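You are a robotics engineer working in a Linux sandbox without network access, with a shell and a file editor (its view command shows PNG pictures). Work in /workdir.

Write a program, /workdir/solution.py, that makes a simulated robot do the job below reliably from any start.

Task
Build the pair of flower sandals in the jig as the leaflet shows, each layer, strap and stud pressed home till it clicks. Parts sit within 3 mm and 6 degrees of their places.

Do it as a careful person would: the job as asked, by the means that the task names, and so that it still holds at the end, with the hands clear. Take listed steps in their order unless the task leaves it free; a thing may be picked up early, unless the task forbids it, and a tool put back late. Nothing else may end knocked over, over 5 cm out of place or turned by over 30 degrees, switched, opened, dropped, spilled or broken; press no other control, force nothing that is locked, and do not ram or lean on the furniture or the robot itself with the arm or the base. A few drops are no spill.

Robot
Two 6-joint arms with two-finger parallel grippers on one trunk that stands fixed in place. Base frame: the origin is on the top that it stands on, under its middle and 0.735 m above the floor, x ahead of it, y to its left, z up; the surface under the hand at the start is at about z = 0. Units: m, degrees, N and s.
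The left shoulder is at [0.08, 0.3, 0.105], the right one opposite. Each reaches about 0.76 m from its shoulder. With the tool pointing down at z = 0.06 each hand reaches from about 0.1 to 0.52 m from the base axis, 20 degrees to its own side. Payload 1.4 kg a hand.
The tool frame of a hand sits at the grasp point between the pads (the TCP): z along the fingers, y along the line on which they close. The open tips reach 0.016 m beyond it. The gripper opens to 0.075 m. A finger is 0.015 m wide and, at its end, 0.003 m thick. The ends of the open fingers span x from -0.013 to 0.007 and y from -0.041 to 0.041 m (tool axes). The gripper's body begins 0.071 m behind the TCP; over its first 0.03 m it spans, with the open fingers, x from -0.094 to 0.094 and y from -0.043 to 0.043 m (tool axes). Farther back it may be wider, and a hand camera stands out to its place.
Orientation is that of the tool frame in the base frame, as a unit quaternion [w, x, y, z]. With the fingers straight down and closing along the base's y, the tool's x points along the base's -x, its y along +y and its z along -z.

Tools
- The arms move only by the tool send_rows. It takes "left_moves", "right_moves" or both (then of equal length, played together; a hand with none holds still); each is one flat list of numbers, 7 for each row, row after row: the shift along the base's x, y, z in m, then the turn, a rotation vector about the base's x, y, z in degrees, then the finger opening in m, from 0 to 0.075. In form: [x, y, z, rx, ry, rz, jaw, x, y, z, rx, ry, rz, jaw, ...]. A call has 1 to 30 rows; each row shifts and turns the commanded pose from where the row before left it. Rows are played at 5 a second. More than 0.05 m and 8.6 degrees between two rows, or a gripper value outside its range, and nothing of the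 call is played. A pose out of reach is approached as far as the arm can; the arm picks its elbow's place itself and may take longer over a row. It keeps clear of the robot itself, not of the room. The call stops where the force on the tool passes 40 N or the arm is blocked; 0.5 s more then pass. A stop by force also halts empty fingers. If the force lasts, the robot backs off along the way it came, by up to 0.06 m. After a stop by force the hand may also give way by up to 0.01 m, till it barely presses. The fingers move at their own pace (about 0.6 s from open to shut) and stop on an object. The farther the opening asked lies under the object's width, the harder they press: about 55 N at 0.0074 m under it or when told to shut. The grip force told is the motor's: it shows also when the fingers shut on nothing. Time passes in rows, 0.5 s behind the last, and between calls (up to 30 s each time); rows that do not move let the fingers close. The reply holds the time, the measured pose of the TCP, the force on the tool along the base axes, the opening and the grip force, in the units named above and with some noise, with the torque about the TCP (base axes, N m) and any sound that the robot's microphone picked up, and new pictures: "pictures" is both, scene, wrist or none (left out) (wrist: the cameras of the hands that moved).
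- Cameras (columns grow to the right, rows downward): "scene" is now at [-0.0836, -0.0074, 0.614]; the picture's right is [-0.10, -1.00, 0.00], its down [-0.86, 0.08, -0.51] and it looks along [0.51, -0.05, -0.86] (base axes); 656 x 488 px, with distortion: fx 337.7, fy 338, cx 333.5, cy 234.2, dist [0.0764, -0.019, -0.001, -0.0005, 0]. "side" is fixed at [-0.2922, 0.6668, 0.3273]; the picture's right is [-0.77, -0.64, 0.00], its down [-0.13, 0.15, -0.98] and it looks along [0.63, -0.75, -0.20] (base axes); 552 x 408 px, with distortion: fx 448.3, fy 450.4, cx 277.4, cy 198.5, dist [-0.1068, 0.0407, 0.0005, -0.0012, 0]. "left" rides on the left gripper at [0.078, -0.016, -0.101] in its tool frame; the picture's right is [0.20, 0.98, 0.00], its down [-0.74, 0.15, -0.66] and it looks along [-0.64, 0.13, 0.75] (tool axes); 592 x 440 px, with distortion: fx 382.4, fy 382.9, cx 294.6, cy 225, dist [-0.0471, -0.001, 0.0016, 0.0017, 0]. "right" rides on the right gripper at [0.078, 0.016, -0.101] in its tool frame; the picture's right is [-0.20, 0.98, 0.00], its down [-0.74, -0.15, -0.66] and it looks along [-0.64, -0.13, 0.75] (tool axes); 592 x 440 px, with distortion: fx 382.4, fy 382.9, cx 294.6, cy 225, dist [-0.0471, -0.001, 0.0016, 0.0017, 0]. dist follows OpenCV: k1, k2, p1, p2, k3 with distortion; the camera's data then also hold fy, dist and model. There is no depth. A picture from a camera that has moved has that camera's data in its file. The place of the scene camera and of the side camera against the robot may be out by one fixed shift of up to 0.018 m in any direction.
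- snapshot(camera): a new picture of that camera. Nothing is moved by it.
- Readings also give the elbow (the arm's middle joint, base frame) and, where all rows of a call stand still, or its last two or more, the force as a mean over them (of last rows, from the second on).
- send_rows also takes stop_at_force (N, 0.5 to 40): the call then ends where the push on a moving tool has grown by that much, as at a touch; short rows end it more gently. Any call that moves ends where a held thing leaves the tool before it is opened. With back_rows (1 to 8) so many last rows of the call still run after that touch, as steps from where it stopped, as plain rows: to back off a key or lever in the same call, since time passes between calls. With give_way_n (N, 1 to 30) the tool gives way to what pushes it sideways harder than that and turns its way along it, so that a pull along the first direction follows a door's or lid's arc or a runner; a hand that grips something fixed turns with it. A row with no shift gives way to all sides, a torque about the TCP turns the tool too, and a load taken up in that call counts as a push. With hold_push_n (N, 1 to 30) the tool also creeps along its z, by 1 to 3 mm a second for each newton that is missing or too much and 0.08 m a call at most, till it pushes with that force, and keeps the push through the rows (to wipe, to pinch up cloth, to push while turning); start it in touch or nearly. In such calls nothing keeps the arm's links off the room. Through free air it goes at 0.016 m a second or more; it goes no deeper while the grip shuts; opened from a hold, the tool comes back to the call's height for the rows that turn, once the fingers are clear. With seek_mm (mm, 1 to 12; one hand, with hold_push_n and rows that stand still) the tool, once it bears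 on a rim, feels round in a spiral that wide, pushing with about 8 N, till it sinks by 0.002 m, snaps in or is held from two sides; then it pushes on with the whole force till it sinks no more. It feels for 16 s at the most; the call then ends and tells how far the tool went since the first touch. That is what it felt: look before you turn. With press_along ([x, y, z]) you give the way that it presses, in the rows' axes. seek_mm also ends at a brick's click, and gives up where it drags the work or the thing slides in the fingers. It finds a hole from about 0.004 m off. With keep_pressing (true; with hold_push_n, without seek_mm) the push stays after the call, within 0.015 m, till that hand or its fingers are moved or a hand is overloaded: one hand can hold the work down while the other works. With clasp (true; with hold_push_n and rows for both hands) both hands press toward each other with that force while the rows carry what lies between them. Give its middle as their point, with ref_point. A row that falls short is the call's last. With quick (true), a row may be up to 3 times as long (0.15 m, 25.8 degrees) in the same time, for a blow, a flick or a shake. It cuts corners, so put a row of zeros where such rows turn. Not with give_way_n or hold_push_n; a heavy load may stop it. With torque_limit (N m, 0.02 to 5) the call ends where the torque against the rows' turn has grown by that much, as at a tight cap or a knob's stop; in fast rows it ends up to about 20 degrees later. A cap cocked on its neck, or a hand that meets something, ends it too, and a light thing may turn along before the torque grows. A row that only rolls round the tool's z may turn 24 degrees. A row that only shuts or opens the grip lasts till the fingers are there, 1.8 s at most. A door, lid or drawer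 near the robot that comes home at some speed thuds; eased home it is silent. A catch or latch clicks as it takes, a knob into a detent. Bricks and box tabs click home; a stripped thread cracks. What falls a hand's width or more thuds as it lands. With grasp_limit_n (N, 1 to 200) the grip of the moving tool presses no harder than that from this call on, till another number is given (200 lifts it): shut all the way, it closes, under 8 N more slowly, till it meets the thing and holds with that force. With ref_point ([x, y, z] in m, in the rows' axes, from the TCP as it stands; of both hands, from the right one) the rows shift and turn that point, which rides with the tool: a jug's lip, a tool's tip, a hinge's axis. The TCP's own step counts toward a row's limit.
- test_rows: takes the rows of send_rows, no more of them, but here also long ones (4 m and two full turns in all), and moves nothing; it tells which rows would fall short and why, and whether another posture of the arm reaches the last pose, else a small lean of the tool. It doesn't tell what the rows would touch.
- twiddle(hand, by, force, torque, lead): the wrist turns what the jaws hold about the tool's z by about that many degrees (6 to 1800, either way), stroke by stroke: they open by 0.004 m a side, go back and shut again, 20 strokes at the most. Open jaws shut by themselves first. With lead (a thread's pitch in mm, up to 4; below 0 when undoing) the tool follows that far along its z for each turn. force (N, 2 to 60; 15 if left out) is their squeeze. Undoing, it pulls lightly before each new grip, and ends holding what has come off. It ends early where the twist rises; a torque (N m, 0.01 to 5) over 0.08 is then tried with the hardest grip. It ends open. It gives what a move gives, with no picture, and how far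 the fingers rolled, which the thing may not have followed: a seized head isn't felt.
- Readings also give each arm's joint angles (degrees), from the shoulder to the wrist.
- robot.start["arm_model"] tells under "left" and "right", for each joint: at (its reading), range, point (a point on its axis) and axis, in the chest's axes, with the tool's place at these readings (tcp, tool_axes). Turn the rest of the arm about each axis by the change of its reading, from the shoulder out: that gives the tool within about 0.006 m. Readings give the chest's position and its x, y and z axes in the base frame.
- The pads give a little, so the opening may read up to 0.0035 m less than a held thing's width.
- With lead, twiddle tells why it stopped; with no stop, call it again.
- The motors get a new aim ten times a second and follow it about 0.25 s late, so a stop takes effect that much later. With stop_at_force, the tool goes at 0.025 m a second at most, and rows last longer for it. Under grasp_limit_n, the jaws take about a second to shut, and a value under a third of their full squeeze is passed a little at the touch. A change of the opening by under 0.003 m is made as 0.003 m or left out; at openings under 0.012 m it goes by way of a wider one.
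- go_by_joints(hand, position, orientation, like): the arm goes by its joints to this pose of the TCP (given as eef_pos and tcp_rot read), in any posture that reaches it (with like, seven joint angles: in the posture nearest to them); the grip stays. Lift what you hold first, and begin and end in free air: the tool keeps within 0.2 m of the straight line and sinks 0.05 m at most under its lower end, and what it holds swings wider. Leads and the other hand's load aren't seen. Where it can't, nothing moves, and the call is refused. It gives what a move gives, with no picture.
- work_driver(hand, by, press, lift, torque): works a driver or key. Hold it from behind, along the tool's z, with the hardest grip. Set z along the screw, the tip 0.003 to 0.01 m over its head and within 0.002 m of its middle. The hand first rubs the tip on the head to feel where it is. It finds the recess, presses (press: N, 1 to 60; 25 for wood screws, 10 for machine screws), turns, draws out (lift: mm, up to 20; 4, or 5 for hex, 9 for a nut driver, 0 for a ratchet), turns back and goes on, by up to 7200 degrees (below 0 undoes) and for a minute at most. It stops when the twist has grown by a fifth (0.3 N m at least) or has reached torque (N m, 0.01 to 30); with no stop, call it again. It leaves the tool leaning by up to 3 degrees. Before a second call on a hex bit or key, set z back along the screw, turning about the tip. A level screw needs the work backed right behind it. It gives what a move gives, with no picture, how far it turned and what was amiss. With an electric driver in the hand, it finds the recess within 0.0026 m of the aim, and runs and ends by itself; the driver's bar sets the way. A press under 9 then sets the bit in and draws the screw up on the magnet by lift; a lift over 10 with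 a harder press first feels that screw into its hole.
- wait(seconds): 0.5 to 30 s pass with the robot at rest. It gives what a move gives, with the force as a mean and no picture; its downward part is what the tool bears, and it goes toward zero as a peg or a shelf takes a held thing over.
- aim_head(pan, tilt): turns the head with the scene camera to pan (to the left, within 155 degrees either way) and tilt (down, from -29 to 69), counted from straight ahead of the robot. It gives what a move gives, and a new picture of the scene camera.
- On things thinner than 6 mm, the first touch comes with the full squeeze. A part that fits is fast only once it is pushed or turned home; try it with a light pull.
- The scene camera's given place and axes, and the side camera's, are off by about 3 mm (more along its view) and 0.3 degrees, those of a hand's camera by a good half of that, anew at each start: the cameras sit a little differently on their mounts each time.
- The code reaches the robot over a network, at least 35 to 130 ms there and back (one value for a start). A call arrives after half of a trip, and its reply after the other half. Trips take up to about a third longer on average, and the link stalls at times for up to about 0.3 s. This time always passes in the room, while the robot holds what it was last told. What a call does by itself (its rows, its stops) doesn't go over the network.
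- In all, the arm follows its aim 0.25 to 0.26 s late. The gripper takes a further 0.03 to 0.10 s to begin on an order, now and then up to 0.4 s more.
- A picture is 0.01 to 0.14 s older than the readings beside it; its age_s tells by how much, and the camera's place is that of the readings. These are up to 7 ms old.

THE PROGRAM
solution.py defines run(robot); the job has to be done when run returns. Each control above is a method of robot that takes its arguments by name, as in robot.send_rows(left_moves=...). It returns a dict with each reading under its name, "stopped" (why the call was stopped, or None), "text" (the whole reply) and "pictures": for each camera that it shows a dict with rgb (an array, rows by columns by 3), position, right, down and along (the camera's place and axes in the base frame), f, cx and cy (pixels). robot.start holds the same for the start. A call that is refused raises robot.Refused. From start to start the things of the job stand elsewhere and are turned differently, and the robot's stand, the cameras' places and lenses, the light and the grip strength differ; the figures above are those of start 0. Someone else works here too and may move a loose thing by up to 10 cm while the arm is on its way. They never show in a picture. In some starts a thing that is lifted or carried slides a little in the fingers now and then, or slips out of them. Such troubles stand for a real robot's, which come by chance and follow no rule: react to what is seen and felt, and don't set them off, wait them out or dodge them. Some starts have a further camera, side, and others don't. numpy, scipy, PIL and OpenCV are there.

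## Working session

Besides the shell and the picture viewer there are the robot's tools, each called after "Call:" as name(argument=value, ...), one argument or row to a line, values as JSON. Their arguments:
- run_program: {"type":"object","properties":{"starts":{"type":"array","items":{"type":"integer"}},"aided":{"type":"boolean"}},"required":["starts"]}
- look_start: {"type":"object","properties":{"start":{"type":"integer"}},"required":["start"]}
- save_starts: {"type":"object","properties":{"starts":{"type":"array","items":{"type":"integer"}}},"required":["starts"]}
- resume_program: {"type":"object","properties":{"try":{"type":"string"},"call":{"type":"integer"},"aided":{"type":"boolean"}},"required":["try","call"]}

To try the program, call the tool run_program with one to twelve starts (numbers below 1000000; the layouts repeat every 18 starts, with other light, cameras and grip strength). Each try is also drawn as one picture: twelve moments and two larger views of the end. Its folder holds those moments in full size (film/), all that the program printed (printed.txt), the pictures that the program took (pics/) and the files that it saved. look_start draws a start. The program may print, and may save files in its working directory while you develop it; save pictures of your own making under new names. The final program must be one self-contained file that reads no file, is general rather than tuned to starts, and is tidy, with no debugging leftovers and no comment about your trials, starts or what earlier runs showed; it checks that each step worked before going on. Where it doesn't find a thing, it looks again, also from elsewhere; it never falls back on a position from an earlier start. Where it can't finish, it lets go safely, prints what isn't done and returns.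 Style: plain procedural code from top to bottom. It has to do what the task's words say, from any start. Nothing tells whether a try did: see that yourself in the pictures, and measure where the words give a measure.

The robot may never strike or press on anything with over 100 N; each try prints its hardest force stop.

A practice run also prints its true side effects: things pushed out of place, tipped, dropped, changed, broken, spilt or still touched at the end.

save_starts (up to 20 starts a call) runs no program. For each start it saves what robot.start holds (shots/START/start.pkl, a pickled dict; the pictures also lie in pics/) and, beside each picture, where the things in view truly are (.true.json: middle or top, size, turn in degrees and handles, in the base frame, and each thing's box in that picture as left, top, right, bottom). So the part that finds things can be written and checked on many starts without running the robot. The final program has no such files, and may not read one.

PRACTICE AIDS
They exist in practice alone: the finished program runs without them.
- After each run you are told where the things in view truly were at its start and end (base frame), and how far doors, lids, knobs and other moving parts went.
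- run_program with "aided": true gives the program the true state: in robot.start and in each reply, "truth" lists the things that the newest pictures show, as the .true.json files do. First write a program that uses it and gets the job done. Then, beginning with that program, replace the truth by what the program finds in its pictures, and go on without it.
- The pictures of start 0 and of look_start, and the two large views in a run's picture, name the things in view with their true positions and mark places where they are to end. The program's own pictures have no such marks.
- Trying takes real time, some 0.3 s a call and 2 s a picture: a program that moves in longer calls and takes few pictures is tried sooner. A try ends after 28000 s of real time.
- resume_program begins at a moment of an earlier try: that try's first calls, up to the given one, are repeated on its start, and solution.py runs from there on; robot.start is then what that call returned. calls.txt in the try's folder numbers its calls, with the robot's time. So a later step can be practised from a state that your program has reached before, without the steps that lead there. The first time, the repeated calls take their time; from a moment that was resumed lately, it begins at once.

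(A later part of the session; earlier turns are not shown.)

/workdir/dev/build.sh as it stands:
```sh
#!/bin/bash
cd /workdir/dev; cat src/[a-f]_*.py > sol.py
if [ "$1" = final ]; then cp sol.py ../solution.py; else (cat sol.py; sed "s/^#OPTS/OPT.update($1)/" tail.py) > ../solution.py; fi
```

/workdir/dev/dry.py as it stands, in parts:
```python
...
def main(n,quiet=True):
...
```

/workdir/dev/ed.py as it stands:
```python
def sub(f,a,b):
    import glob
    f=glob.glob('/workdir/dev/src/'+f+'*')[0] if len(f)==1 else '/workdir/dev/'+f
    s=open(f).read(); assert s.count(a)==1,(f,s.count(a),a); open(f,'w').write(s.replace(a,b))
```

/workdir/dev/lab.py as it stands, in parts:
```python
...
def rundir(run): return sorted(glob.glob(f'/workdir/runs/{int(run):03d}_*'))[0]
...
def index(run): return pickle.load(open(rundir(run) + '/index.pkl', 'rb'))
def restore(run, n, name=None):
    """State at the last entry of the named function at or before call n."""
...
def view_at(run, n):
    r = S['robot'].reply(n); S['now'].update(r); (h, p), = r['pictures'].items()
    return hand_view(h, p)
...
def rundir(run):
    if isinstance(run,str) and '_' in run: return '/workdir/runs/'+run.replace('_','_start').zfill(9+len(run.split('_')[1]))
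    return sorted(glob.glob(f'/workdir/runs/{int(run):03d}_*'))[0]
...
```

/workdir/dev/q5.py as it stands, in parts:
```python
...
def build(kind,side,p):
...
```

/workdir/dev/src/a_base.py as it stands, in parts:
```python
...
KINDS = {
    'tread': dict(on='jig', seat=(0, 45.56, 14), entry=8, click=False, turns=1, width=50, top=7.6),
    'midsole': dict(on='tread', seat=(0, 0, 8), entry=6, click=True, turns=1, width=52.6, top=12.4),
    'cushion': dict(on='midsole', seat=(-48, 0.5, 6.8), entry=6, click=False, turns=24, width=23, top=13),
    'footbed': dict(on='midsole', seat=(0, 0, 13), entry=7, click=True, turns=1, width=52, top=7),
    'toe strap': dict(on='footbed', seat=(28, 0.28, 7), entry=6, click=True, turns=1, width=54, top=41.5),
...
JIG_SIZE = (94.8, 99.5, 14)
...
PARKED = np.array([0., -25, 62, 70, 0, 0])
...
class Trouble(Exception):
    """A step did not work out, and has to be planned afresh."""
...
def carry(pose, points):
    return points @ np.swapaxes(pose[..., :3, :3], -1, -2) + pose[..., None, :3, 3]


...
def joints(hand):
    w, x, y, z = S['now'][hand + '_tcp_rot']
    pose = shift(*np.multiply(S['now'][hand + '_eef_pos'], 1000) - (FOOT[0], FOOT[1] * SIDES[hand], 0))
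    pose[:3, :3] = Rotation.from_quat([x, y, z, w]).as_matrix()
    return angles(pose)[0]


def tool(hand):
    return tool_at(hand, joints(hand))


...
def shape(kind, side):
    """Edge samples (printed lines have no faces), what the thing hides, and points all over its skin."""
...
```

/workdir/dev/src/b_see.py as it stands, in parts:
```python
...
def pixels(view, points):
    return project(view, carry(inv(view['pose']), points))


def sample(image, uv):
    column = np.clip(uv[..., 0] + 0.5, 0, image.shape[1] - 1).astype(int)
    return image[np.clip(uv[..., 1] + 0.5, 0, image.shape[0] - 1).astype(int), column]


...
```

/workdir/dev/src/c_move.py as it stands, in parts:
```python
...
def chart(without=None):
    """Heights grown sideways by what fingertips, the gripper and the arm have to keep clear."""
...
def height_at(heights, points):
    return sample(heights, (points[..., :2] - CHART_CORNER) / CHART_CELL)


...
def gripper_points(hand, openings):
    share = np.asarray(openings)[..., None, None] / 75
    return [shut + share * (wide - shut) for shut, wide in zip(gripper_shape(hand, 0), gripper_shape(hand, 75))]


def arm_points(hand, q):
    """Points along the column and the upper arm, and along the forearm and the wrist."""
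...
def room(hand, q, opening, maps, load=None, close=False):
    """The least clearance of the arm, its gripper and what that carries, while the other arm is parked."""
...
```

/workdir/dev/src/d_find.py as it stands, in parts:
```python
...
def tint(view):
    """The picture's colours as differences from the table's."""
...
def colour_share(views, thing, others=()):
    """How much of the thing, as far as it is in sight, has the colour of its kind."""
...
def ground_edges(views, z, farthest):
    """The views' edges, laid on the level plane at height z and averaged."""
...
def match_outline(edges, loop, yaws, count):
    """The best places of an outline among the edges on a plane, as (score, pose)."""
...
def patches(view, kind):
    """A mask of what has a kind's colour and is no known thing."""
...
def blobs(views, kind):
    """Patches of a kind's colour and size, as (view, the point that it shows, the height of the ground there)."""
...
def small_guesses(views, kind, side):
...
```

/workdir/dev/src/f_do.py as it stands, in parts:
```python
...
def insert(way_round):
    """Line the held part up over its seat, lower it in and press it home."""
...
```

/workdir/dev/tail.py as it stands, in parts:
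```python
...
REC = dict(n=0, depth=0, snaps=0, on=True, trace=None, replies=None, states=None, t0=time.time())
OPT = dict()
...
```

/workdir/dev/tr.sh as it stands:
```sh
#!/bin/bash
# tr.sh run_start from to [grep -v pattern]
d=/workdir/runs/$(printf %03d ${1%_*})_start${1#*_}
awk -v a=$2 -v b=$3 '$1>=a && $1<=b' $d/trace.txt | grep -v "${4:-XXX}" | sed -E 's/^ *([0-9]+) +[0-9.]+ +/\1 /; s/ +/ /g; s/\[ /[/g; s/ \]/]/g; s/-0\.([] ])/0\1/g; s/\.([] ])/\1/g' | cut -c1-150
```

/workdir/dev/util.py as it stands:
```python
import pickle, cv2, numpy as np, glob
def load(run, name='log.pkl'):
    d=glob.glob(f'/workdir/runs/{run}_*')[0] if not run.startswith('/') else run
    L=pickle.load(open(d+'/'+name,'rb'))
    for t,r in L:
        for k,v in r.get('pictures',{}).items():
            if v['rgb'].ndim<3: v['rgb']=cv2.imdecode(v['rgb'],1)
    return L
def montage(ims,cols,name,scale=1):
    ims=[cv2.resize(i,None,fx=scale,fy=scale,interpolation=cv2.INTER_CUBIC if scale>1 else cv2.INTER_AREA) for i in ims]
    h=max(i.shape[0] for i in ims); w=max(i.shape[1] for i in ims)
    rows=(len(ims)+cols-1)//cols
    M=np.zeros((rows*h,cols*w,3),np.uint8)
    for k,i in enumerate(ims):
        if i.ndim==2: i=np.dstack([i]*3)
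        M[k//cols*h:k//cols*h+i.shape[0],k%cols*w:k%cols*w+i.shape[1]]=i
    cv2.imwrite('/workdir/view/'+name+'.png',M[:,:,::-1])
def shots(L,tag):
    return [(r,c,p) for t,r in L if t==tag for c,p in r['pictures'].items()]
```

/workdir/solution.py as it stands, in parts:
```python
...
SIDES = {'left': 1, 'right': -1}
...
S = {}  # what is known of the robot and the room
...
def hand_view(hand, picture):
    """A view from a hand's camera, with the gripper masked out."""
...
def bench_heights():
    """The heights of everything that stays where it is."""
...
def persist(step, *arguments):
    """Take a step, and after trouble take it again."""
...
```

```bash
cd /workdir/dev && cat >> tail.py <<'E'


def resume(robot):
    import base64, zlib
    state, start = pickle.loads(zlib.decompress(base64.b64decode(BLOB)))
    S.update(state, robot=robot, now=dict(start))
    S['blank'] = {h: hand_view(h, start['pictures'][h]) for h in SIDES}
    S['now'] = {**state['now'], **robot.start}
    S['bench'] = bench_heights()
    exec(OPT.get('do', ''), globals())
    for part in S['parts']:
        if not part['home']: persist(fit_part, part)
    if all(p['home'] for p in S['parts']):
        for side in SIDES.values(): persist(true_up, side)
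    persist(stand_down)
E
cat > mkresume.py <<'E'
"""mkresume.py run n func 'opts' : dev build that goes on from a saved state."""
import sys, os, base64, zlib
run, n, func, opts = sys.argv[1:5]
os.system(f'./build.sh "resume=1, {opts}"')
from lab import *
k = [e for e in index(run) if e[0] <= int(n) and e[1] == func][-1]
with open(rundir(run) + '/states.pkl', 'rb') as f:
    f.seek(k[2]); state, args = pickle.load(f)
start = pickle.load(open(rundir(run) + '/start.pkl', 'rb'))
start['pictures'] = {h: dict(start['pictures'][h], rgb=0 * start['pictures'][h]['rgb']) for h in SIDES}
open('../solution.py', 'a').write(f"\nBLOB = {base64.b64encode(zlib.compress(pickle.dumps((state, start))))!r}\n")
print('resume at call', k[0])
E
python mkresume.py 19_13 419 fit_part "parts=4"; sed -n '417,422p' ../runs/019_start13/calls.txt | cut -c1-150; ls -la ../solution.py
```

```text
417 765.0 s send_rows
418 769.0 s send_rows
419 769.8 s send_rows
420 794.8 s send_rows
-rw-r--r-- 1 agent agent 102758 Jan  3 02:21 ../solution.pyTraceback (most recent call last):
  File "/workdir/dev/mkresume.py", line 6, in <module>
    k = [e for e in index(run) if e[0] <= int(n) and e[1] == func][-1]
                    ~~~~~^^^^^
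  File "/workdir/dev/lab.py", line 41, in index
    def index(run): return pickle.load(open(rundir(run) + '/index.pkl', 'rb'))
                                            ~~~~~~^^^^^
  File "/workdir/dev/lab.py", line 70, in rundir
    return sorted(glob.glob(f'/workdir/runs/{int(run):03d}_*'))[0]
                                             ~~~^^^^^
TypeError: int() argument must be a string, a bytes-like object or a real number, not 'function'
```

```bash
cd /workdir/dev && sed -i 's/^run, n, func, opts = sys.argv\[1:5\]/opts = sys.argv[4]/; s/^from lab import \*/from lab import *\nrun, n, func = sys.argv[1:4]/' mkresume.py && python mkresume.py 19_13 419 fit_part "parts=4"; ls -la ../solution.py
```

```text
resume at call 419
-rw-r--r-- 1 agent agent 197778 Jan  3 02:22 ../solution.py
```

Call:
resume_program(
  try="019_start13",
  call=419,
  aided=true,
)

```text
start 13: the program ran to its end; ended at 859 s after 53 calls; force stops 0; side effects: none; picture: runs/020_start13/film.png
truly, at the start (base frame, m): left tread sole middle [0.282, 0.122, 0.007], turned -4.0 degrees; heel cushion middle [0.489, 0.026, 0.007], turned -62.0 degrees; strap flower middle [0.454, -0.079, 0.003], turned 101.0 degrees; right tread sole middle [0.281, -0.209, 0.007], turned 2.0 degrees; heel cushion middle [0.171, 0.03, 0.007], turned -117.0 degrees; strap flower middle [0.466, -0.42, 0.003], turned 72.0 degrees; left midsole middle [0.465, 0.13, 0.009], turned 0.0 degrees; left footbed middle [0.28, 0.261, 0.016], turned -4.0 degrees; left toe strap middle [0.572, 0.245, 0.011], turned 25.0 degrees; left instep strap middle [0.475, 0.205, 0.011], turned -45.0 degrees; flower stud middle [0.492, 0.066, 0.006], turned -105.0 degrees; right midsole middle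 [0.461, -0.207, 0.009], turned -3.0 degrees; right footbed middle [0.313, -0.337, 0.016], turned -28.0 degrees; right toe strap middle [0.556, -0.322, 0.011], turned -122.0 degrees; right instep strap middle [0.447, -0.29, 0.011], turned -98.0 degrees; flower stud middle [0.498, -0.373, 0.006], turned -52.0 degrees
truly, at the end (base frame, m): left tread sole middle [0.307, 0.007, 0.021], turned -1.0 degrees; heel cushion middle [0.489, 0.026, 0.007], turned -62.0 degrees; strap flower middle [0.454, -0.079, 0.003], turned 101.0 degrees; right tread sole middle [0.306, -0.086, 0.021], turned 1.0 degrees; heel cushion middle [0.17, 0.029, 0.007], turned -117.0 degrees; strap flower middle [0.466, -0.42, 0.003], turned 72.0 degrees; left midsole middle [0.307, 0.007, 0.031], turned -1.0 degrees; left footbed middle [0.28, 0.261, 0.016], turned -4.0 degrees; left toe strap middle [0.572, 0.245, 0.011], turned 25.0 degrees; left instep strap middle [0.475, 0.205, 0.011], turned -45.0 degrees; flower stud middle [0.492, 0.066, 0.006], turned -105.0 degrees; right midsole middle [0.306, -0.086, 0.031], turned 0.0 degrees; right footbed middle [0.313, -0.337, 0.016], turned -28.0 degrees; right toe strap middle [0.556, -0.322, 0.011], turned -122.0 degrees; right instep strap middle [0.447, -0.29, 0.011], turned -98.0 degrees; flower stud middle [0.498, -0.373, 0.006], turned -52.0 degrees
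```

```bash
cd /workdir/dev && cat ../runs/020_start13/printed.txt | cut -c1-120; ./tr.sh 20_13 0 100 "go \|fit \|guess\|travel" | head -50
```

```text
0 fit_part right midsole
0 plan None 0.9s
0 plan None 0.7s
0 plan None 0.8s
0 plan None 0.7s
0 shove right midsole
0 shove plan right [132.8 -114.1 2.2 4.5 -6.3 71.8] [-53.1 -14.2 0] 0.4s
1 fingers 0 -> 0.0 42.3
4 located [48.8 -131 0 -0.4 -0.4 -4.5] truth [354 -171 9] yaw -5.0 tilt 0 z [0.0, 0.017] | mine [351.3 -156 0.4]
9 search right midsole
9 make_out right midsole [-1.5 -145.1 0.1]
17 made out [0.5 -136 0.1 -0.1 0 -12.2] tilt 0 level True truth [306 -176 9] yaw -12.0 tilt 0 z [0.0, 0.017] | mine [303 -161 0.1] 6s
17 plan None 0.9s
17 plan right midsole right grip [-13.5 -3 18.5 0 0 0] seating True 0.8s
17 pick right midsole right grip [-13.5 -3 18.5 0 0 0] seating True
18 fingers 61 -> 62.7 0.1
21 located [-0.3 -135.7 0.3 0 0.1 -12.1] truth [306 -176 9] yaw -12.0 tilt 0 z [0.0, 0.017] | mine [302.2 -160.7 0.1]
23 located [-0.5 -135.5 0.4 0 0 -12.2] truth [306 -176 9] yaw -12.0 tilt 0 z [0.0, 0.017] | mine [302 -160.5 0.1]
28 fingers 0 -> 37.2 31.5
30 deliver
30 seat [0 0 0 0 0 0]
30 insert [0 0 0 0 0 0]
33 aim [-1.4 -0.4 -18.5 -0.5 -0.9 3.6] slip [0.4 -0.6 1.3 2.6 0.3 -1.4]
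36 aim [-0.4 -0.3 -8.6 2.9 0.6 -1] slip [0.8 -0.2 1.1 0 0 -0.2]
38 aim [1.1 -0.9 -8.7 0.1 0.1 -0.4] slip [0.7 -0.2 1.2 0.2 0 -0.3]
42 aim [0.2 0.6 -8.2 -0.4 0.1 0] slip [0.8 -0.2 1.1 0.5 0 -0.4]
47 push 5 [-14.2 -48.7 40.2] F [1 0.2 8.3] w 52.9
48 push 10 [-14.4 -48.6 39.8] F [2.5 1.7 10.7] w 52.9
49 !! None snap 
49 push 16 [-14.8 -48.3 38.5] F [-0.6 -1.4 11.6] w 52.9
50 fingers 61 -> 60.8 0.0
52 inspect True clicked True truth [306 -86 31] yaw 0.0 tilt 0 z [0.022, 0.039] | mine [302.5 -70.9 22]
52 stand_down
53 mem 384 cpu 14.353507416 wall 74.81838464736938
```

```bash
cd /workdir/dev && python - <<'E'
from ed import sub
sub('e','''    if best[0] == np.inf:
        raise Trouble(f"the {part['name']} can be neither grasped nor pushed clear")
''','''    if best[0] == np.inf:
        raise mislaid(part, 'can be neither grasped nor pushed clear')
''')
sub('f','''        part.update(lost=True, misses=part['misses'] + 1)
        raise Trouble(f"the {part['name']} is not where it was")
''','''        raise mislaid(part, 'is not where it was')
''')
sub('d','''def search(part):''','''def mislaid(part, why):
    """Note that a part has to be looked for again, farther afield each time. Gives the trouble to raise."""
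    part.update(lost=True, misses=part['misses'] + 1)
    return Trouble(f"the {part['name']} {why}")


def search(part):''')
E
python mkresume.py 19_12 1229 fit_part "parts=16"
```

```text
resume at call 1229
```

Call:
resume_program(
  try="019_start12",
  call=1229,
  aided=true,
)

```text
start 12: the program ran to its end; ended at 4798 s after 1039 calls; force stops 0; side effects: none; picture: runs/021_start12/film.png
truly, at the start (base frame, m): left tread sole middle [0.285, 0.03, 0.007], turned 0.0 degrees; heel cushion middle [0.485, -0.039, 0.007], turned 76.0 degrees; strap flower middle [0.46, -0.204, 0.003], turned -92.0 degrees; right tread sole middle [0.279, -0.31, 0.007], turned 0.0 degrees; heel cushion middle [0.478, -0.119, 0.007], turned -19.0 degrees; strap flower middle [0.133, -0.05, 0.003], turned -67.0 degrees; left midsole middle [0.458, 0.042, 0.009], turned 2.0 degrees; left footbed middle [0.331, 0.145, 0.016], turned 0.0 degrees; left toe strap middle [0.481, 0.14, 0.011], turned 2.0 degrees; left instep strap middle [0.378, 0.224, 0.011], turned -11.0 degrees; flower stud middle [0.442, 0.2, 0.006], turned 38.0 degrees; right midsole middle [0.455, -0.306, 0.009], turned -1.0 degrees; right footbed middle [0.188, -0.422, 0.016], turned -4.0 degrees; right toe strap middle [0.635, -0.437, 0.011], turned 120.0 degrees; right instep strap middle [0.388, -0.537, 0.011], turned 111.0 degrees; flower stud middle [0.457, -0.367, 0.006], turned 108.0 degrees
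truly, at the end (base frame, m): left tread sole middle [0.306, -0.093, 0.021], turned 0.0 degrees; heel cushion middle [0.257, -0.186, 0.036], turned -146.0 degrees; strap flower middle [0.292, -0.133, 0.017], turned 130.0 degrees; right tread sole middle [0.305, -0.186, 0.021], turned 0.0 degrees; heel cushion middle [0.258, -0.092, 0.036], turned 0.0 degrees; strap flower middle [0.333, -0.093, 0.075], turned -1.0 degrees; left midsole middle [0.306, -0.093, 0.031], turned 0.0 degrees; left footbed middle [0.306, -0.093, 0.039], turned -1.0 degrees; left toe strap middle [0.333, -0.094, 0.06], turned -1.0 degrees; left instep strap middle [0.29, -0.09, 0.059], turned -1.0 degrees; flower stud middle [0.442, 0.2, 0.006], turned 38.0 degrees; right midsole middle [0.305, -0.186, 0.031], turned 0.0 degrees; right footbed middle [0.305, -0.186, 0.039], turned 0.0 degrees; right toe strap middle [0.332, -0.186, 0.06], turned 0.0 degrees; right instep strap middle [0.289, -0.188, 0.059], turned 0.0 degrees; flower stud middle [0.457, -0.367, 0.006], turned 108.0 degrees
the right flower can be neither grasped nor pushed clear
the right flower is nowhere to be seen
the right flower is nowhere to be seen
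the right flower is not where it was
the right flower is nowhere to be seen
the right flower is nowhere to be seen
the right arm has no free way
the right arm did not get there: out of reach
the right flower is nowhere to be seen
the right flower can be neither grasped nor pushed clear
Traceback (most recent call last):
  File "solution.py", line 2099, in run
    resume(Spy(robot))
    ~~~~~~^^^^^^^^^^^^
  File "solution.py", line 2116, in resume
    if not part['home']: persist(fit_part, part)
                         ~~~~~~~^^^^^^^^^^^^^^^^
  File "solution.py", line 1784, in persist
    raise Trouble('giving up')
<run_path>.Trouble: giving up
```

```bash
cd /workdir/dev && ./tr.sh 21_12 0 2000 "go \|fit \|guess\|travel" | grep "make_out\|made out" | sed 's/truth.*//' | head -24; ./tr.sh 19_12 1130 1230 "go \|fit \|guess\|travel" | grep "DROP\|make_out\|made out" | sed 's/truth.*//'; cat > /tmp/d.py <<'E'
import sys; sys.path.insert(0,'/workdir/dev')
from lab import *
REC['fits']=False
run='19_12'
e=[e for e in index(run) if e[1]=='search'][-1]
part=restore(run,e[0],'search')[0]; R=S['robot'].R
ims=[]
P=np.array([[-13.,6.5,19.6]])
for n in [n for n in R if n>e[0] and R[n][2]['pictures']]:
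    v=view_at(run,n); uv=pixels(v,P)[0]
    if sample(v['free'],uv[None])[0]<15: continue
    u,w=int(np.clip(uv[0],60,531)),int(np.clip(uv[1],60,379))
    a=v['rgb'].clip(0,255).astype(np.uint8); m=patches(v,'flower')
    b=a.copy(); b[m>0]=(0,255,0)
    print(n,sample(tint(v),uv[None]+(0,6)).astype(float).round(2).tolist(),[p.round().tolist() for _,p,_ in blobs([v],'flower')])
    ims.append(cv2.resize(np.vstack([a[w-60:w+60,u-60:u+60],b[w-60:w+60,u-60:u+60]]),None,fx=1.5,fy=1.5))
montage(ims[:10],10,'a',1)
E
python /tmp/d.py | head -14
```

```text
12 make_out right flower [26.6 74.3 57.2]
19 made out LOST 
19 make_out right flower [54.5 -28.7 44.2]
27 made out LOST 
27 make_out right flower [8.6 81 42.7]
35 made out LOST 
35 make_out right flower [-61.9 57.7 44.2]
42 made out LOST 
85 make_out right flower [-56.9 -47.1 44.8]
91 made out LOST 
91 make_out right flower [44.2 -162 2.8]
98 made out LOST 
98 make_out right flower [-104.4 394.2 2.3]
107 made out LOST 
107 make_out right flower [-103.8 -444.2 22.1]
114 made out LOST 
161 make_out right flower [-16.8 3.8 16.1]
169 made out LOST 
169 make_out right flower [34.7 -167.3 2.4]
176 made out LOST 
176 make_out right flower [58.9 -203.5 2.1]
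182 made out LOST 
182 make_out right flower [-85.3 194.3 2.7]
189 made out LOST 
1146 make_out right flower [-55.5 65.9 44.7]
1153 made out LOST 
1153 make_out right flower [-44.6 215 2.9]
1161 made out LOST 
1161 make_out right flower [-161.4 -228.6 2.9]
1167 made out LOST 
1167 make_out right flower [-188 -449.2 106]
1175 made out LOST 
1222 make_out right flower [64.3 44.5 44.7]
1229 made out [42.9 67.4 27.1 15.7 -53.2 84.8] tilt 50 level False 
1052 [[0.06, 0.08]] [[62.0, 33.0, 45.0]]
1054 [[0.09, 0.07]] [[64.0, 44.0, 45.0], [-50.0, 33.0, 45.0], [-51.0, -28.0, 45.0]]
1056 [[0.16, -0.04]] [[-47.0, 47.0, 43.0]]
1062 [[0.07, 0.13]] [[-143.0, -40.0, 3.0], [84.0, 163.0, 3.0]]
1064 [[0.07, 0.14]] [[30.0, 141.0, 3.0]]
1066 [[0.06, 0.09]] [[45.0, 24.0, 63.0]]
1070 [[0.32, 0.3]] [[38.0, 143.0, 3.0], [-26.0, 75.0, 45.0], [83.0, 134.0, 3.0], [57.0, 52.0, 45.0]]
1072 [[0.86, 0.12]] [[-9.0, 78.0, 33.0]]
1078 [[-0.07, 0.11]] [[136.0, 132.0, 3.0], [239.0, -6.0, 7.0]]
1080 [[0.06, 0.1]] [[-97.0, 312.0, 3.0]]
1082 [[0.82, -0.04]] [[-154.0, 124.0, 3.0], [-24.0, 126.0, 3.0], [-184.0, 138.0, 3.0]]
1084 [[0.56, 0.02]] [[61.0, -36.0, 45.0]]
1087 [[0.04, 0.11]] []
1102 [[0.03, 0.11]] [[-53.0, 68.0, 45.0]]
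```

View /workdir/view/a.png

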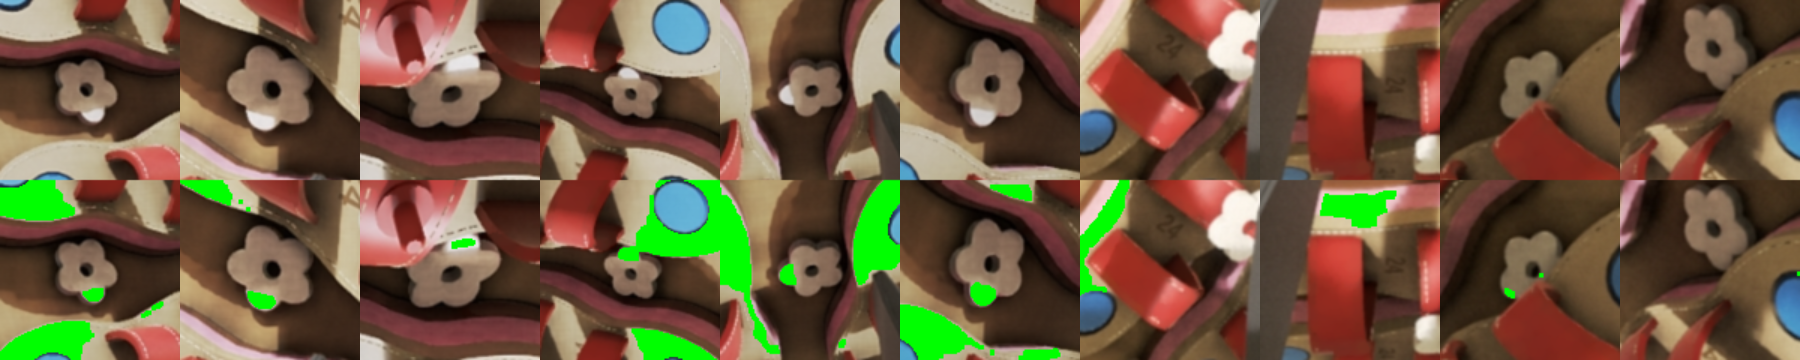

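```bash
cd /workdir/dev && python - <<'E'
from ed import sub
sub('d','''def middle_of(thing):''','''def flower_outlines(views):
    """Like blobs, but by a flower's outline: in shadow its colour tells little."""
    top, heights, found = KINDS['flower']['top'], chart()['tips'], []
    petals = shape('flower', 1)['edges'][:60, 0, :2]
    for view, ground in product(views, np.intersect1d(heights.round(), (0, JIG_SIZE[2], SANDAL_TOP))):
        for score, pose in match_outline(ground_edges([view], ground + top, 400), petals, range(0, 72, 8), 2):
            if abs(height_at(heights, pose[:3, 3]) - ground) < 3:
                found.append((score, view, pose[:3, 3] + (0, 0, ground + top / 2), ground))
    return sorted(found, key=lambda one: -one[0])[:8]


def middle_of(thing):''')
sub('a',"JIG_SIZE = (94.8, 99.5, 14)\n","JIG_SIZE, SANDAL_TOP = (94.8, 99.5, 14), 42\n")
E
./build.sh; cat > /tmp/d.py <<'E'
import sys; sys.path.insert(0,'/workdir/dev')
from lab import *
REC['fits']=False
run='19_12'
e=[e for e in index(run) if e[1]=='search'][-1]
part=restore(run,e[0],'search')[0]; R=S['robot'].R
vs=[view_at(run,n) for n in [n for n in R if n>e[0] and R[n][2]['pictures']][:8]]
t=time.time(); print([(round(float(s),2),p.round().tolist()) for s,v,p,g in flower_outlines(vs)],time.time()-t)
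for run in ('16_1','16_3','17_5','17_9','19_15','19_17','19_14'):
    e=[e for e in index(run) if e[1]=='fit_part'][0]; restore(run,e[0],'fit_part'); R=S['robot'].R
    vs=[view_at(run,n) for n in R if n<=e[0] and R[n][1].get('pictures')=='wrist']
    fl=[p for p in S['parts'] if p['kind']=='flower']
    for p in fl: p['lost']=True
    t=time.time(); print(run,len(vs),[(round(float(s),2),int(min(norm(p[:2]-f['pose'][:2,3]) for f in fl)),int(np.argmin([norm(p[:2]-f['pose'][:2,3]) for f in fl]))) for s,v,p,g in flower_outlines(vs)],round(time.time()-t,1))
E
python /tmp/d.py
```

```text
[(0.61, [-15.0, 5.0, 17.0]), (0.6, [-15.0, 8.0, 17.0]), (0.6, [-15.0, 5.0, 17.0]), (0.54, [-65.0, 72.0, 17.0]), (0.52, [-50.0, 42.0, 45.0]), (0.52, [-12.0, 8.0, 17.0]), (0.49, [-50.0, -48.0, 45.0]), (0.47, [-52.0, -45.0, 45.0])] 2.2404890060424805
16_1 34 [(0.68, 1, 1), (0.67, 1, 1), (0.66, 1, 1), (0.62, 0, 0), (0.59, 0, 0), (0.57, 1, 0), (0.56, 0, 0), (0.56, 78, 0)] 6.0
16_3 35 [(0.7, 0, 1), (0.69, 0, 1), (0.69, 0, 1), (0.68, 0, 1), (0.68, 2, 1), (0.67, 0, 1), (0.64, 2, 1), (0.61, 3, 0)] 6.2
17_5 36 [(0.69, 1, 1), (0.68, 2, 0), (0.68, 1, 1), (0.67, 2, 0), (0.66, 1, 1), (0.66, 1, 1), (0.66, 1, 1), (0.65, 1, 0)] 6.3
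17_9 34 [(0.71, 3, 0), (0.7, 2, 1), (0.69, 1, 0), (0.69, 1, 0), (0.68, 2, 1), (0.67, 0, 1), (0.67, 0, 0), (0.66, 0, 1)] 6.2
19_15 33 [(0.67, 1, 0), (0.67, 0, 1), (0.67, 1, 0), (0.66, 1, 0), (0.64, 0, 1), (0.62, 4, 0), (0.55, 251, 0), (0.55, 355, 0)] 6.0
19_17 35 [(0.68, 0, 1), (0.67, 2, 0), (0.66, 2, 0), (0.66, 1, 0), (0.65, 0, 1), (0.64, 2, 0), (0.64, 4, 0), (0.55, 213, 0)] 6.3
19_14 59 [(0.7, 1, 0), (0.68, 1, 0), (0.67, 1, 1), (0.67, 2, 0), (0.66, 4, 1), (0.66, 1, 0), (0.65, 1, 0), (0.65, 2, 1)] 10.5
```

```bash
cd /workdir/dev && python - <<'E'
from ed import sub
sub('d','''def ground_edges(views, z, farthest):''','''def colour_rating(views, thing, others):
    return np.clip(colour_share(views, thing, others) / 0.5, 0.7 if thing['kind'] == 'flower' else 0, 1)


def ground_edges(views, z, farthest):''')
sub('d',"min(1, colour_share(views, seeming, others) / 0.5)","colour_rating(views, seeming, others)")
sub('d',"rating=quality * min(1, colour_share(views, thing, others) / 0.5)","rating=quality * colour_rating(views, thing, others)")
sub('d','''    kept = []
    for _, view, point, ground in sorted(found, key=lambda one: one[0]):
        if sum(norm(point - before) < 18 for _, before, _ in kept) < 2:
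            kept.append((view, point, ground))
    return kept
''','''    return best_leads(found)
''')
sub('d','''def blobs(views, kind):''','''def best_leads(found):
    """Leads in the order of the prices that they begin with, without these, and two at most for one place."""
    kept = []
    for _, view, point, ground in sorted(found, key=lambda one: one[0]):
        if sum(norm(point - before) < 18 for _, before, _ in kept) < 2:
            kept.append((view, point, ground))
    return kept


def blobs(views, kind):''')
sub('d','''                found.append((score, view, pose[:3, 3] + (0, 0, ground + top / 2), ground))
    return sorted(found, key=lambda one: -one[0])[:8]
''','''                found.append((-score, view, pose[:3, 3] + (0, 0, ground + top / 2), ground))
    return best_leads(found)[:6]
''')
sub('d',"    for view, point, ground in blobs(views, kind):\n","    for view, point, ground in blobs(views, kind) + (flower_outlines(views) if kind == 'flower' else []):\n")
sub('d',"if views and (sole or not part['fallen']):","if views and (sole or part['kind'] == 'flower' or not part['fallen']):")
E
./build.sh; cat > /tmp/d.py <<'E'
import sys; sys.path.insert(0,'/workdir/dev')
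from lab import *
REC['fits']=False
run='19_12'
e=[e for e in index(run) if e[1]=='search'][-1]
part=restore(run,e[0],'search')[0]; R=S['robot'].R
vs=[view_at(run,n) for n in [n for n in R if n>e[0] and R[n][2]['pictures']][:8]]
print([(round(float(g['rating']),2),g['pose'][:3,3].round().tolist()) for g in small_guesses(vs,'flower',1)])
for run in ('16_1','16_3','17_5','17_9','19_15','19_17','17_10'):
  for k in (0,12):
    es=[e for e in index(run) if e[1]=='fit_part']
    if k>=len(es): continue
    e=es[k]; restore(run,e[0],'fit_part'); R=S['robot'].R
    vs=[view_at(run,n) for n in R if (n<=e[0] if k==0 else e[0]-60<n<=e[0]) and R[n][1].get('pictures')=='wrist']
    fl=[p for p in S['parts'] if p['kind']=='flower']
    for p in fl: p['lost']=True
    G=small_guesses(vs,'flower',1)
    d=lambda g:min(norm(g['pose'][:2,3]-f['pose'][:2,3]) for f in fl)
    print(run,k,len(vs),'true',[round(float(g['rating']),2) for g in G if d(g)<6][:8],'false',[(round(float(g['rating']),2),g['pose'][:3,3].round().astype(int).tolist()) for g in G if d(g)>=6 and g['rating']>0.42])
E
python /tmp/d.py | cut -c1-260
```

```text
[(0.66, [-13.0, 7.0, 14.0]), (0.66, [-13.0, 7.0, 14.0]), (0.65, [-13.0, 7.0, 14.0]), (0.65, [-13.0, 8.0, 14.0]), (0.65, [-13.0, 8.0, 14.0]), (0.65, [-13.0, 8.0, 14.0])]
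16_1 0 34 true [0.77, 0.78, 0.78, 0.77, 0.76, 0.75, 0.8, 0.78] false []
16_1 12 13 true [] false [(0.44, [236, -134, 9]), (0.58, [237, -130, 9])]
16_3 0 35 true [0.9, 0.9, 0.89, 0.88, 0.88, 0.88, 0.83, 0.83] false []
16_3 12 14 true [0.68, 0.68, 0.68] false []
17_5 0 36 true [0.86, 0.86, 0.86, 0.79, 0.77, 0.78, 0.79, 0.78] false []
17_5 12 14 true [0.67, 0.65, 0.64, 0.74, 0.74, 0.57, 0.72, 0.72] false [(0.44, [234, 131, 9])]
17_9 0 34 true [0.84, 0.84, 0.82, 0.91, 0.91, 0.9, 0.82, 0.82] false [(0.46, [237, -177, 9]), (0.43, [238, -177, 9])]
17_9 12 12 true [] false []
19_15 0 33 true [0.9, 0.91, 0.9, 0.86, 0.87, 0.86, 0.79, 0.78] false [(0.47, [242, 376, 9]), (0.46, [243, 375, 9]), (0.47, [242, 376, 9])]
19_15 12 13 true [0.83, 0.83, 0.8, 0.81, 0.83, 0.81, 0.81, 0.78] false []
19_17 0 35 true [0.75, 0.75, 0.75, 0.77, 0.77, 0.77, 0.78, 0.78] false []
17_10 0 35 true [0.83, 0.83, 0.84, 0.92, 0.91, 0.92, 0.85, 0.84] false []
17_10 12 13 true [0.8, 0.79, 0.8, 0.78, 0.77, 0.8, 0.79, 0.8] false [(0.44, [231, -130, 9])]
```

```bash
cd /workdir/dev && python - <<'E'
from ed import sub
sub('d',"if len(hits) and height_at(S['bench'], way[hits[0]]) < 10:","if len(hits) and height_at(S['bench'], way[hits[0]] + ((0, 0, 0), (15, 0, 0))).max() < 10:")
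E
python mkresume.py 19_12 1229 fit_part "parts=16"; rm -rf ../runs/021_start12 ../runs/020_start13 ../runs/015*
```

```text
resume at call 1229
```

Call:
resume_program(
  try="019_start12",
  call=1229,
  aided=true,
)

```text
start 12: the program ran to its end; ended at 2433 s after 153 calls; force stops 0; side effects: none; picture: runs/022_start12/film.png
truly, at the start (base frame, m): left tread sole middle [0.285, 0.03, 0.007], turned 0.0 degrees; heel cushion middle [0.485, -0.039, 0.007], turned 76.0 degrees; strap flower middle [0.46, -0.204, 0.003], turned -92.0 degrees; right tread sole middle [0.279, -0.31, 0.007], turned 0.0 degrees; heel cushion middle [0.478, -0.119, 0.007], turned -19.0 degrees; strap flower middle [0.133, -0.05, 0.003], turned -67.0 degrees; left midsole middle [0.458, 0.042, 0.009], turned 2.0 degrees; left footbed middle [0.331, 0.145, 0.016], turned 0.0 degrees; left toe strap middle [0.481, 0.14, 0.011], turned 2.0 degrees; left instep strap middle [0.378, 0.224, 0.011], turned -11.0 degrees; flower stud middle [0.442, 0.2, 0.006], turned 38.0 degrees; right midsole middle [0.455, -0.306, 0.009], turned -1.0 degrees; right footbed middle [0.188, -0.422, 0.016], turned -4.0 degrees; right toe strap middle [0.635, -0.437, 0.011], turned 120.0 degrees; right instep strap middle [0.388, -0.537, 0.011], turned 111.0 degrees; flower stud middle [0.457, -0.367, 0.006], turned 108.0 degrees
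truly, at the end (base frame, m): left tread sole middle [0.306, -0.093, 0.021], turned 0.0 degrees; heel cushion middle [0.257, -0.186, 0.036], turned -146.0 degrees; strap flower middle [0.333, -0.186, 0.075], turned 73.0 degrees; right tread sole middle [0.305, -0.186, 0.021], turned 0.0 degrees; heel cushion middle [0.258, -0.092, 0.036], turned 0.0 degrees; strap flower middle [0.333, -0.093, 0.075], turned -1.0 degrees; left midsole middle [0.306, -0.093, 0.031], turned 0.0 degrees; left footbed middle [0.306, -0.093, 0.039], turned 0.0 degrees; left toe strap middle [0.333, -0.094, 0.06], turned -1.0 degrees; left instep strap middle [0.29, -0.09, 0.059], turned -1.0 degrees; flower stud middle [0.333, -0.094, 0.084], turned -55.0 degrees; right midsole middle [0.305, -0.186, 0.031], turned 0.0 degrees; right footbed middle [0.305, -0.186, 0.039], turned 0.0 degrees; right toe strap middle [0.332, -0.186, 0.06], turned 0.0 degrees; right instep strap middle [0.289, -0.188, 0.059], turned 0.0 degrees; flower stud middle [0.332, -0.186, 0.084], turned 151.0 degrees
the right flower can be neither grasped nor pushed clear
```

```bash
cd /workdir/dev && ./tr.sh 22_12 0 200 "go \|fit \|guess\|travel\|aim\|push\|fingers\|plan None" | grep -v " left [a-z]* \[\| right [a-z]* \[" | cut -c1-130 | head -40
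```

```text
0 fit_part right flower
0 shove right flower
0 back_off
0 fit_part right flower
0 search right flower
0 survey array(32, 3)
3 identify 0.5s
3 shove right flower
3 shove plan left [14.1 7.9 18.5 -2.1 -33.7 -6.9] [-24.1 -6.5 0] 0.0s
8 located [-13.3 7.2 14.4 0.1 -0.1 58.5] truth [292 -133 17] yaw 130.0 tilt 0 z [0.014, 0.02] | mine [289.2 -117.8 14]
14 search right flower
14 survey array(31, 3)
17 identify 0.5s
17 right flower LOST
17 survey array(189, 3)
28 identify 2.3s
28 shove right flower
28 shove plan left [0.7 9.4 16.3 14.1 2.8 -156.7] [-90 0 0] 0.2s
33 located [-29.8 5.7 14.1 0 0 52.6] truth [276 -134 17] yaw 125.0 tilt 0 z [0.014, 0.02] | mine [272.7 -119.3 13.9]
38 search right flower
38 survey array(30, 3)
41 identify 0.8s
45 located [-110.7 7.8 -0.2 0 -0.1 49.6] truth [195 -133 3] yaw 121.0 tilt 0 z [0.0, 0.006] | mine [191.8 -117.2 -0.2]
47 located [-110.4 7.5 -0.2 0 -0.1 49.2] truth [195 -133 3] yaw 121.0 tilt 0 z [0.0, 0.006] | mine [192.1 -117.5 -0.2]
54 deliver
54 seat [0 0 0 0 0 0]
54 insert [0 0 0 0 0 0]
69 inspect True clicked False truth [333 -186 75] yaw 72.0 tilt 0 z [0.072, 0.078] | mine [330.2 -171 71.7]
69 fit_part left stud
74 located [137.2 340.2 0.1 0 0 -0.6] truth [442 200 6] yaw 38.0 tilt 0 z [0.0, 0.013] | mine [439.7 215.2 0]
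76 located [137.5 341.1 0.1 0 0 -0.9] truth [442 200 6] yaw 38.0 tilt 0 z [0.0, 0.013] | mine [440 216.1 0]
83 deliver
83 seat [0 0 0 0 0 -90]
83 insert [0 0 0 0 0 -90]
106 !! None snap 
110 inspect True clicked True truth [333 -94 84] yaw -55.0 tilt 0 z [0.078, 0.091] | mine [331.3 -78 78.2]
110 fit_part right stud
115 located [152.3 -229.1 0.1 0 0 2.4] truth [457 -367 6] yaw 108.0 tilt 0 z [0.0, 0.013] | mine [454.8 -354.1 0]
117 located [152.2 -229.8 -0.1 0 0 2.2] truth [457 -367 6] yaw 108.0 tilt 0 z [0.0, 0.013] | mine [454.7 -354.8 0]
122 deliver
```

```bash
cd /workdir/dev && ./build.sh && cat dryall.sh && timeout 570 bash dryall.sh 2>&1 | tail -20 | cut -c1-170
```

```text
cd /workdir/dev; (OMP_NUM_THREADS=1 timeout 570 python dry.py 0 1 2 3 4 5 6 7 8 > /tmp/a.txt 2>&1 &  OMP_NUM_THREADS=1 timeout 570 python dry.py 9 10 11 12 13 14 15 16 17 > /tmp/b.txt 2>&1; wait); cat /tmp/a.txt /tmp/b.txt | grep -v "^giving\|^Both\|^Not done" | uniq -c | cut -c5-130
  1 0 calls 443 pics 161 clock 809 picks 22 cpu 24
  1 1 calls 461 pics 165 clock 830 picks 24 cpu 25
  1 2 calls 492 pics 182 clock 859 picks 27 cpu 26
  1   unseen right instep strap
  1 3 calls 375 pics 142 clock 688 picks 18 cpu 19
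  1 4 calls 429 pics 158 clock 761 picks 22 cpu 23
  1 5 calls 484 pics 172 clock 887 picks 25 cpu 26
  1 6 calls 458 pics 165 clock 829 picks 23 cpu 19
  1 7 calls 472 pics 167 clock 871 picks 24 cpu 20
  1 8 calls 447 pics 164 clock 798 picks 23 cpu 19
  1 9 calls 455 pics 165 clock 854 picks 23 cpu 26
 29 the right arm has no free way
  1 10 calls 24 pics 18 clock 90 picks 8 cpu 22
  1 11 calls 445 pics 167 clock 781 picks 24 cpu 22
  1 12 calls 446 pics 164 clock 782 picks 23 cpu 26
  1 13 calls 457 pics 165 clock 837 picks 23 cpu 24
  1 14 calls 441 pics 157 clock 811 picks 22 cpu 22
  1 15 calls 464 pics 169 clock 833 picks 24 cpu 22
  1 16 calls 452 pics 161 clock 822 picks 23 cpu 20
  1 17 calls 470 pics 168 clock 857 picks 24 cpu 20
```

```bash
cd /workdir/dev && cat dry.py | head -70; cat > /tmp/d.py <<'E'
import sys; sys.path.insert(0,'/workdir/dev')
from lab import *
for run in ('17_10','17_11','19_12','19_14','16_1'):
    restore(run,100,'fit_part'); print(run,S['base'][:3,3],[round(float(room(h,PARKED,75,chart())),1) for h in SIDES], arm_points('right',PARKED)[1][:,:].round()[[0,1,4,5]].tolist())
E
python /tmp/d.py
```

```text
"""Kinematic dry run with perfect stubbed vision."""
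from lab import *
import lab, time, sys
G=vars(lab)
J=pickle.load(open('jigs2.pkl','rb'))
def truth_things(n):
    seen={}
    for f in glob.glob(f'/workdir/shots/{n}/pics/*.true.json'):
        d=json.load(open(f)); d=d.get('things',d) if isinstance(d,dict) else d
        for t in d: seen[(t['name'],tuple(t['centre']))]=t
    return list(seen.values())
def truth_pose(t,kind,side):
    c=np.array(t['centre'])*1000
    if kind in STRAPS:
        arch=t['yaw']-side*(81 if kind=='toe strap' else 85.6)
        return shift(c[0],c[1],0)@turn('z',arch+180)@shift(17.5)@resting(kind,side)[0]
    return shift(c[0],c[1],12 if kind=='footbed' else 0)@turn('z',t['yaw'])
class Fake:
    class Refused(Exception): pass
    def __init__(self,n):
        self.start=shot(n); self.now=dict(self.start); self.rows=0; self.calls=0; self.pics=0; self.worst=(0,0)
    def pose(self,h):
        w,x,y,z=self.now[h+'_tcp_rot']; P=shift(*np.multiply(self.now[h+'_eef_pos'],1000)); P[:3,:3]=Rotation.from_quat([x,y,z,w]).as_matrix(); return P
    def send_rows(self,pictures=None,hold_push_n=None,**kw):
        self.calls+=1; heard=None
        for h in SIDES:
            if h+'_moves' in kw:
                P=self.pose(h); rows=np.reshape(kw[h+'_moves'],(-1,7)); assert len(rows)<=30
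                for r in rows:
                    assert norm(r[:3])<=.05 and norm(r[3:6])<=8.6,r
                    P[:3,3]+=r[:3]*1000; P[:3,:3]=Rotation.from_rotvec(np.radians(r[3:6])).as_matrix()@P[:3,:3]
                if hold_push_n: P[2,3]-=(KINDS[S['held']['part']['kind']]['entry']-2.5)*(hold_push_n==5); heard='snap' if hold_push_n>=10 else None
                x,y,z,w=Rotation.from_matrix(P[:3,:3]).as_quat(); self.now[h+'_tcp_rot']=[w,x,y,z]; self.now[h+'_eef_pos']=P[:3,3]/1000
                self.now[h+'_grip_width']=rows[-1,6] or self.width/1000
                self.now['clock']+=.2*len(rows)+.6
                if pictures: self.pics+=1
                return dict(self.now,stopped=None,text='',heard=heard,pictures={h:self.start['pictures'][h]} if pictures else {})
def main(n,quiet=True):
    robot=Fake(n); REC['fits']=False; REC['n']=0; REC['trace']=open(f'/tmp/dry{n}.txt','w')
    def find_jig(): S['base']=shift(-J[n][2]*1000,-J[n][3]*1000)
    def identify(views,kinds):
        T=truth_things(n)
        for part in S['parts']:
            if part['lost']:
                word={'tread':'tread','flower':'strap flower','stud':'stud'}.get(part['kind'],part['kind'])
                c=[t for t in T if word in t['name']]
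                c=[t for t in c if t['name'].startswith(part['name'].split()[0])] or sorted([t for t in c if not t['name'].startswith(('left','right'))],key=lambda t:-t['centre'][1]*part['side'])
                if not c or (len(c)==1 and part['side']<0 and not c[0]['name'].startswith('right')): part['home']=True; part['lost']=False; part['pose']=seat_pose(part); print('  unseen',part['name']); continue
                part.update(pose=S['base']@truth_pose(c[0],part['kind'],part['side']),lost=False)
                if part['kind']=='footbed': S['stands'].append(carry(part['pose'], np.mgrid[-57:58:3, -24:25:3, 0:1].reshape(3, -1).T))
    def fit(*a,**k): return dict(twist=np.zeros(6),motion=np.eye(4),told=np.eye(6)*20,quality=.9,seen=200)
    def look(hand): robot.pics+=1; return dict(S['blank'][hand],pose=tool(hand)@S['mount'][hand],q=joints(hand))
    realfit=G['fit']; realpart=G['fit_part']
    def fit_part(part):
        if not part['home']: realpart(part)
    realpick=G['pick']
    def pick(way): robot.width=way['width']; realpick(way)
    old={k:G[k] for k in ('find_jig','identify','look','colour_share','find_mount','fit_part','fit','learn_from_soles','pick')}
    G.update(pick=pick,find_jig=find_jig,identify=identify,look=look,colour_share=lambda *a:1,find_mount=lambda h,p:nominal_mount(h),fit_part=fit_part,fit=fit,learn_from_soles=lambda v:0)
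    t=time.time()
    try: G['_run'](Spy(robot))
    finally: G.update(old)
    picks=sum(' pick ' in l for l in open(f'/tmp/dry{n}.txt'))
    print(n,'calls',robot.calls,'pics',robot.pics,'clock',round(robot.now['clock']),'picks',picks,'cpu',round(time.time()-t),flush=True)
if __name__=='__main__':
    for n in map(int,sys.argv[1:]): main(n)
17_10 [-312.5  -15.     0. ] [159.8, 159.7] [[-353.0, -312.0, 345.0], [-372.0, -312.0, 420.0], [-258.0, -312.0, 578.0], [-234.0, -312.0, 610.0]]
17_11 [-312.5  340.     0. ] [146.6, 157.2] [[-345.0, 40.0, 342.0], [-365.0, 40.0, 418.0], [-251.0, 40.0, 576.0], [-228.0, 41.0, 609.0]]
19_12 [-302.5  125.     0. ] [158.9, 287.8] [[-356.0, -165.0, 345.0], [-374.0, -165.0, 421.0], [-258.0, -165.0, 577.0], [-235.0, -165.0, 609.0]]Traceback (most recent call last):
  File "/tmp/d.py", line 4, in <module>
    restore(run,100,'fit_part'); print(run,S['base'][:3,3],[round(float(room(h,PARKED,75,chart())),1) for h in SIDES], arm_points('right',PARKED)[1][:,:].round()[[0,1,4,5]].tolist())
    ~~~~~~~^^^^^^^^^^^^^^^^^^^^
  File "/workdir/dev/lab.py", line 44, in restore
    k = [e for e in index(run) if e[0] <= n and name in (None, e[1])][-1]
        ~~~~~~~~~~~~~~~~~~~~~~~~~~~~~~~~~~~~~~~~~~~~~~~~~~~~~~~~~~~~~^^^^
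IndexError: list index out of range
```

```bash
cd /workdir/dev && sed -E 's/^ *([0-9]+) +[0-9.]+ +/\1 /; s/ +/ /g' /tmp/dry10.txt | grep -v "go \|   " | head -42 | cut -c1-120 | grep -v "errors\| left [a-z]* *[a-z]* \[\| right [a-z]* *[a-z]* \[" | head -30; cat > /tmp/d.py <<'E'
import sys; sys.path.insert(0,'/workdir/dev')
import dry
from dry import *
main(10)
h=S['working']; q=joints(h); print(h,q,room(h,q,75,chart()),arm_points(h,q)[1].round().tolist())
maps=chart(); 
for a in np.linspace(0,1,9): print(q+(PARKED-q)*a, room(h,q+(PARKED-q)*a,75,maps).round(), arm_points(h,q+(PARKED-q)*a)[1][:,1].min().round())
E
python /tmp/d.py | grep -v "free way\|giving\|Not done"
```

```text
2 take_stock
2 calibrate left
3 travel left [-49.1 0.1 100.2 69.8 2.2 73.3] 0.0s
4 travel left [ -5.7 -2.2 119.3 65.5 54.6 -36.1] 0.0s
5 travel left [-63.7 -11.2 106.4 64. -14. -92.1] 0.0s
6 travel left [-84. -15.8 133.2 39.6 -47. 76.4] 0.0s
8 travel left [-26.2 27. 79. 75.3 29.9 -73.1] 0.0s
9 travel left [-82.2 15.4 98. 76.3 -44.2 25.8] 0.0s
9 calibrate right
10 travel left [ 0. -25. 62. 70. 0. 0.] 0.0s
11 travel right [55.9 0.4 94.7 65.6 -4.1 66. ] 0.1s
12 travel right [ 14.3 19.7 97.8 65.7 -48. 65.7] 0.0s
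14 travel right [ 70.5 -16.6 134.9 30.9 31.3 -90.1] 0.0s
15 travel right [ 78.4 25.2 82.1 76.3 40.3 -67.2] 0.0s
16 travel right [ 40.1 18.3 73.6 80. -10.5 -104.8] 0.0s
17 travel right [ 14.1 -18.9 135.6 34.6 -45.9 67.3] 0.0s
17 survey array(1009, 3)
18 travel right [ -8.3 9.2 107.7 25.6 -28.2 82.5] 0.0s
19 travel right [-5.2 24.2 81.3 57.6 -5.7 93.9] 0.0s
20 travel right [ 5.4 16.6 93.8 69.7 -33.8 63.6] 0.0s
21 travel right [ 65.5 44.2 53. 56.4 -34.9 50.1] 0.0s
22 travel right [ 74.8 21.2 81.2 62.6 -13.8 66.4] 0.0s
23 travel right [ 79.2 18.3 84.6 59.3 -25.1 68.8] 0.0s
23 TROUBLE travel the right arm has no free way
23 TROUBLE travel the right arm has no free way
23 TROUBLE travel the right arm has no free way
23 TROUBLE travel the right arm has no free way
23 TROUBLE travel the right arm has no free way
23 TROUBLE travel the right arm has no free way
23 TROUBLE travel the right arm has no free way
10 calls 24 pics 18 clock 90 picks 8 cpu 20
right [ 79.2  18.3  84.6  59.3 -25.1  68.8] 62.42215347396325 [[-226.0, -210.0, 356.0], [-215.0, -149.0, 403.0], [-203.0, -86.0, 389.0], [-191.0, -24.0, 374.0], [-179.0, 38.0, 360.0], [-172.0, 76.0, 351.0], [-175.0, 60.0, 289.0], [-192.0, 76.0, 250.0]]
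[ 79.2  18.3  84.6  59.3 -25.1  68.8] 62.0 -210.0
[ 69.3  12.9  81.7  60.6 -22.   60.2] -598.0 -237.0
[ 59.4   7.5  78.9  62.  -18.8  51.6] 144.0 -264.0
[ 49.5   2.1  76.1  63.3 -15.7  43. ] 180.0 -288.0
[ 39.6  -3.3  73.3  64.7 -12.6  34.4] 184.0 -308.0
[29.7 -8.8 70.5 66.  -9.4 25.8] 181.0 -321.0
[ 19.8 -14.2  67.6  67.3  -6.3  17.2] 176.0 -326.0
[  9.9 -19.6  64.8  68.7  -3.1   8.6] 169.0 -324.0
[  0. -25.  62.  70.   0.   0.] 159.0 -311.0
```

```bash
cd /workdir/dev && cat >> /tmp/d.py <<'E'
print('tool',tool(h)[:3,3], 'body', carry(tool(h),gripper_points(h,75)[1])[:,0].min())
for j,d in ((1,-5),(1,-2),(0,-3),(4,5),(4,-5),(5,-10),(5,10),(2,-5)):
    print(j,d,room(h,q+np.eye(6)[j]*d*np.linspace(0,1,4)[:,None],75,maps).round())
E
python /tmp/d.py | tail -9
```

```text
tool [-275.9  104.7  157. ] body -332.461248990374
1 -5 [  62.   66. -618. -609.]
1 -2 [62. 64. 66. 66.]
0 -3 [62. 65. 65. 66.]
4 5 [62. 63. 63. 63.]
4 -5 [62. 62. 62. 61.]
5 -10 [  62.   63. -642. -649.]
5 10 [62. 61. 61. 59.]
2 -5 [62. 59. 55. 51.]
```

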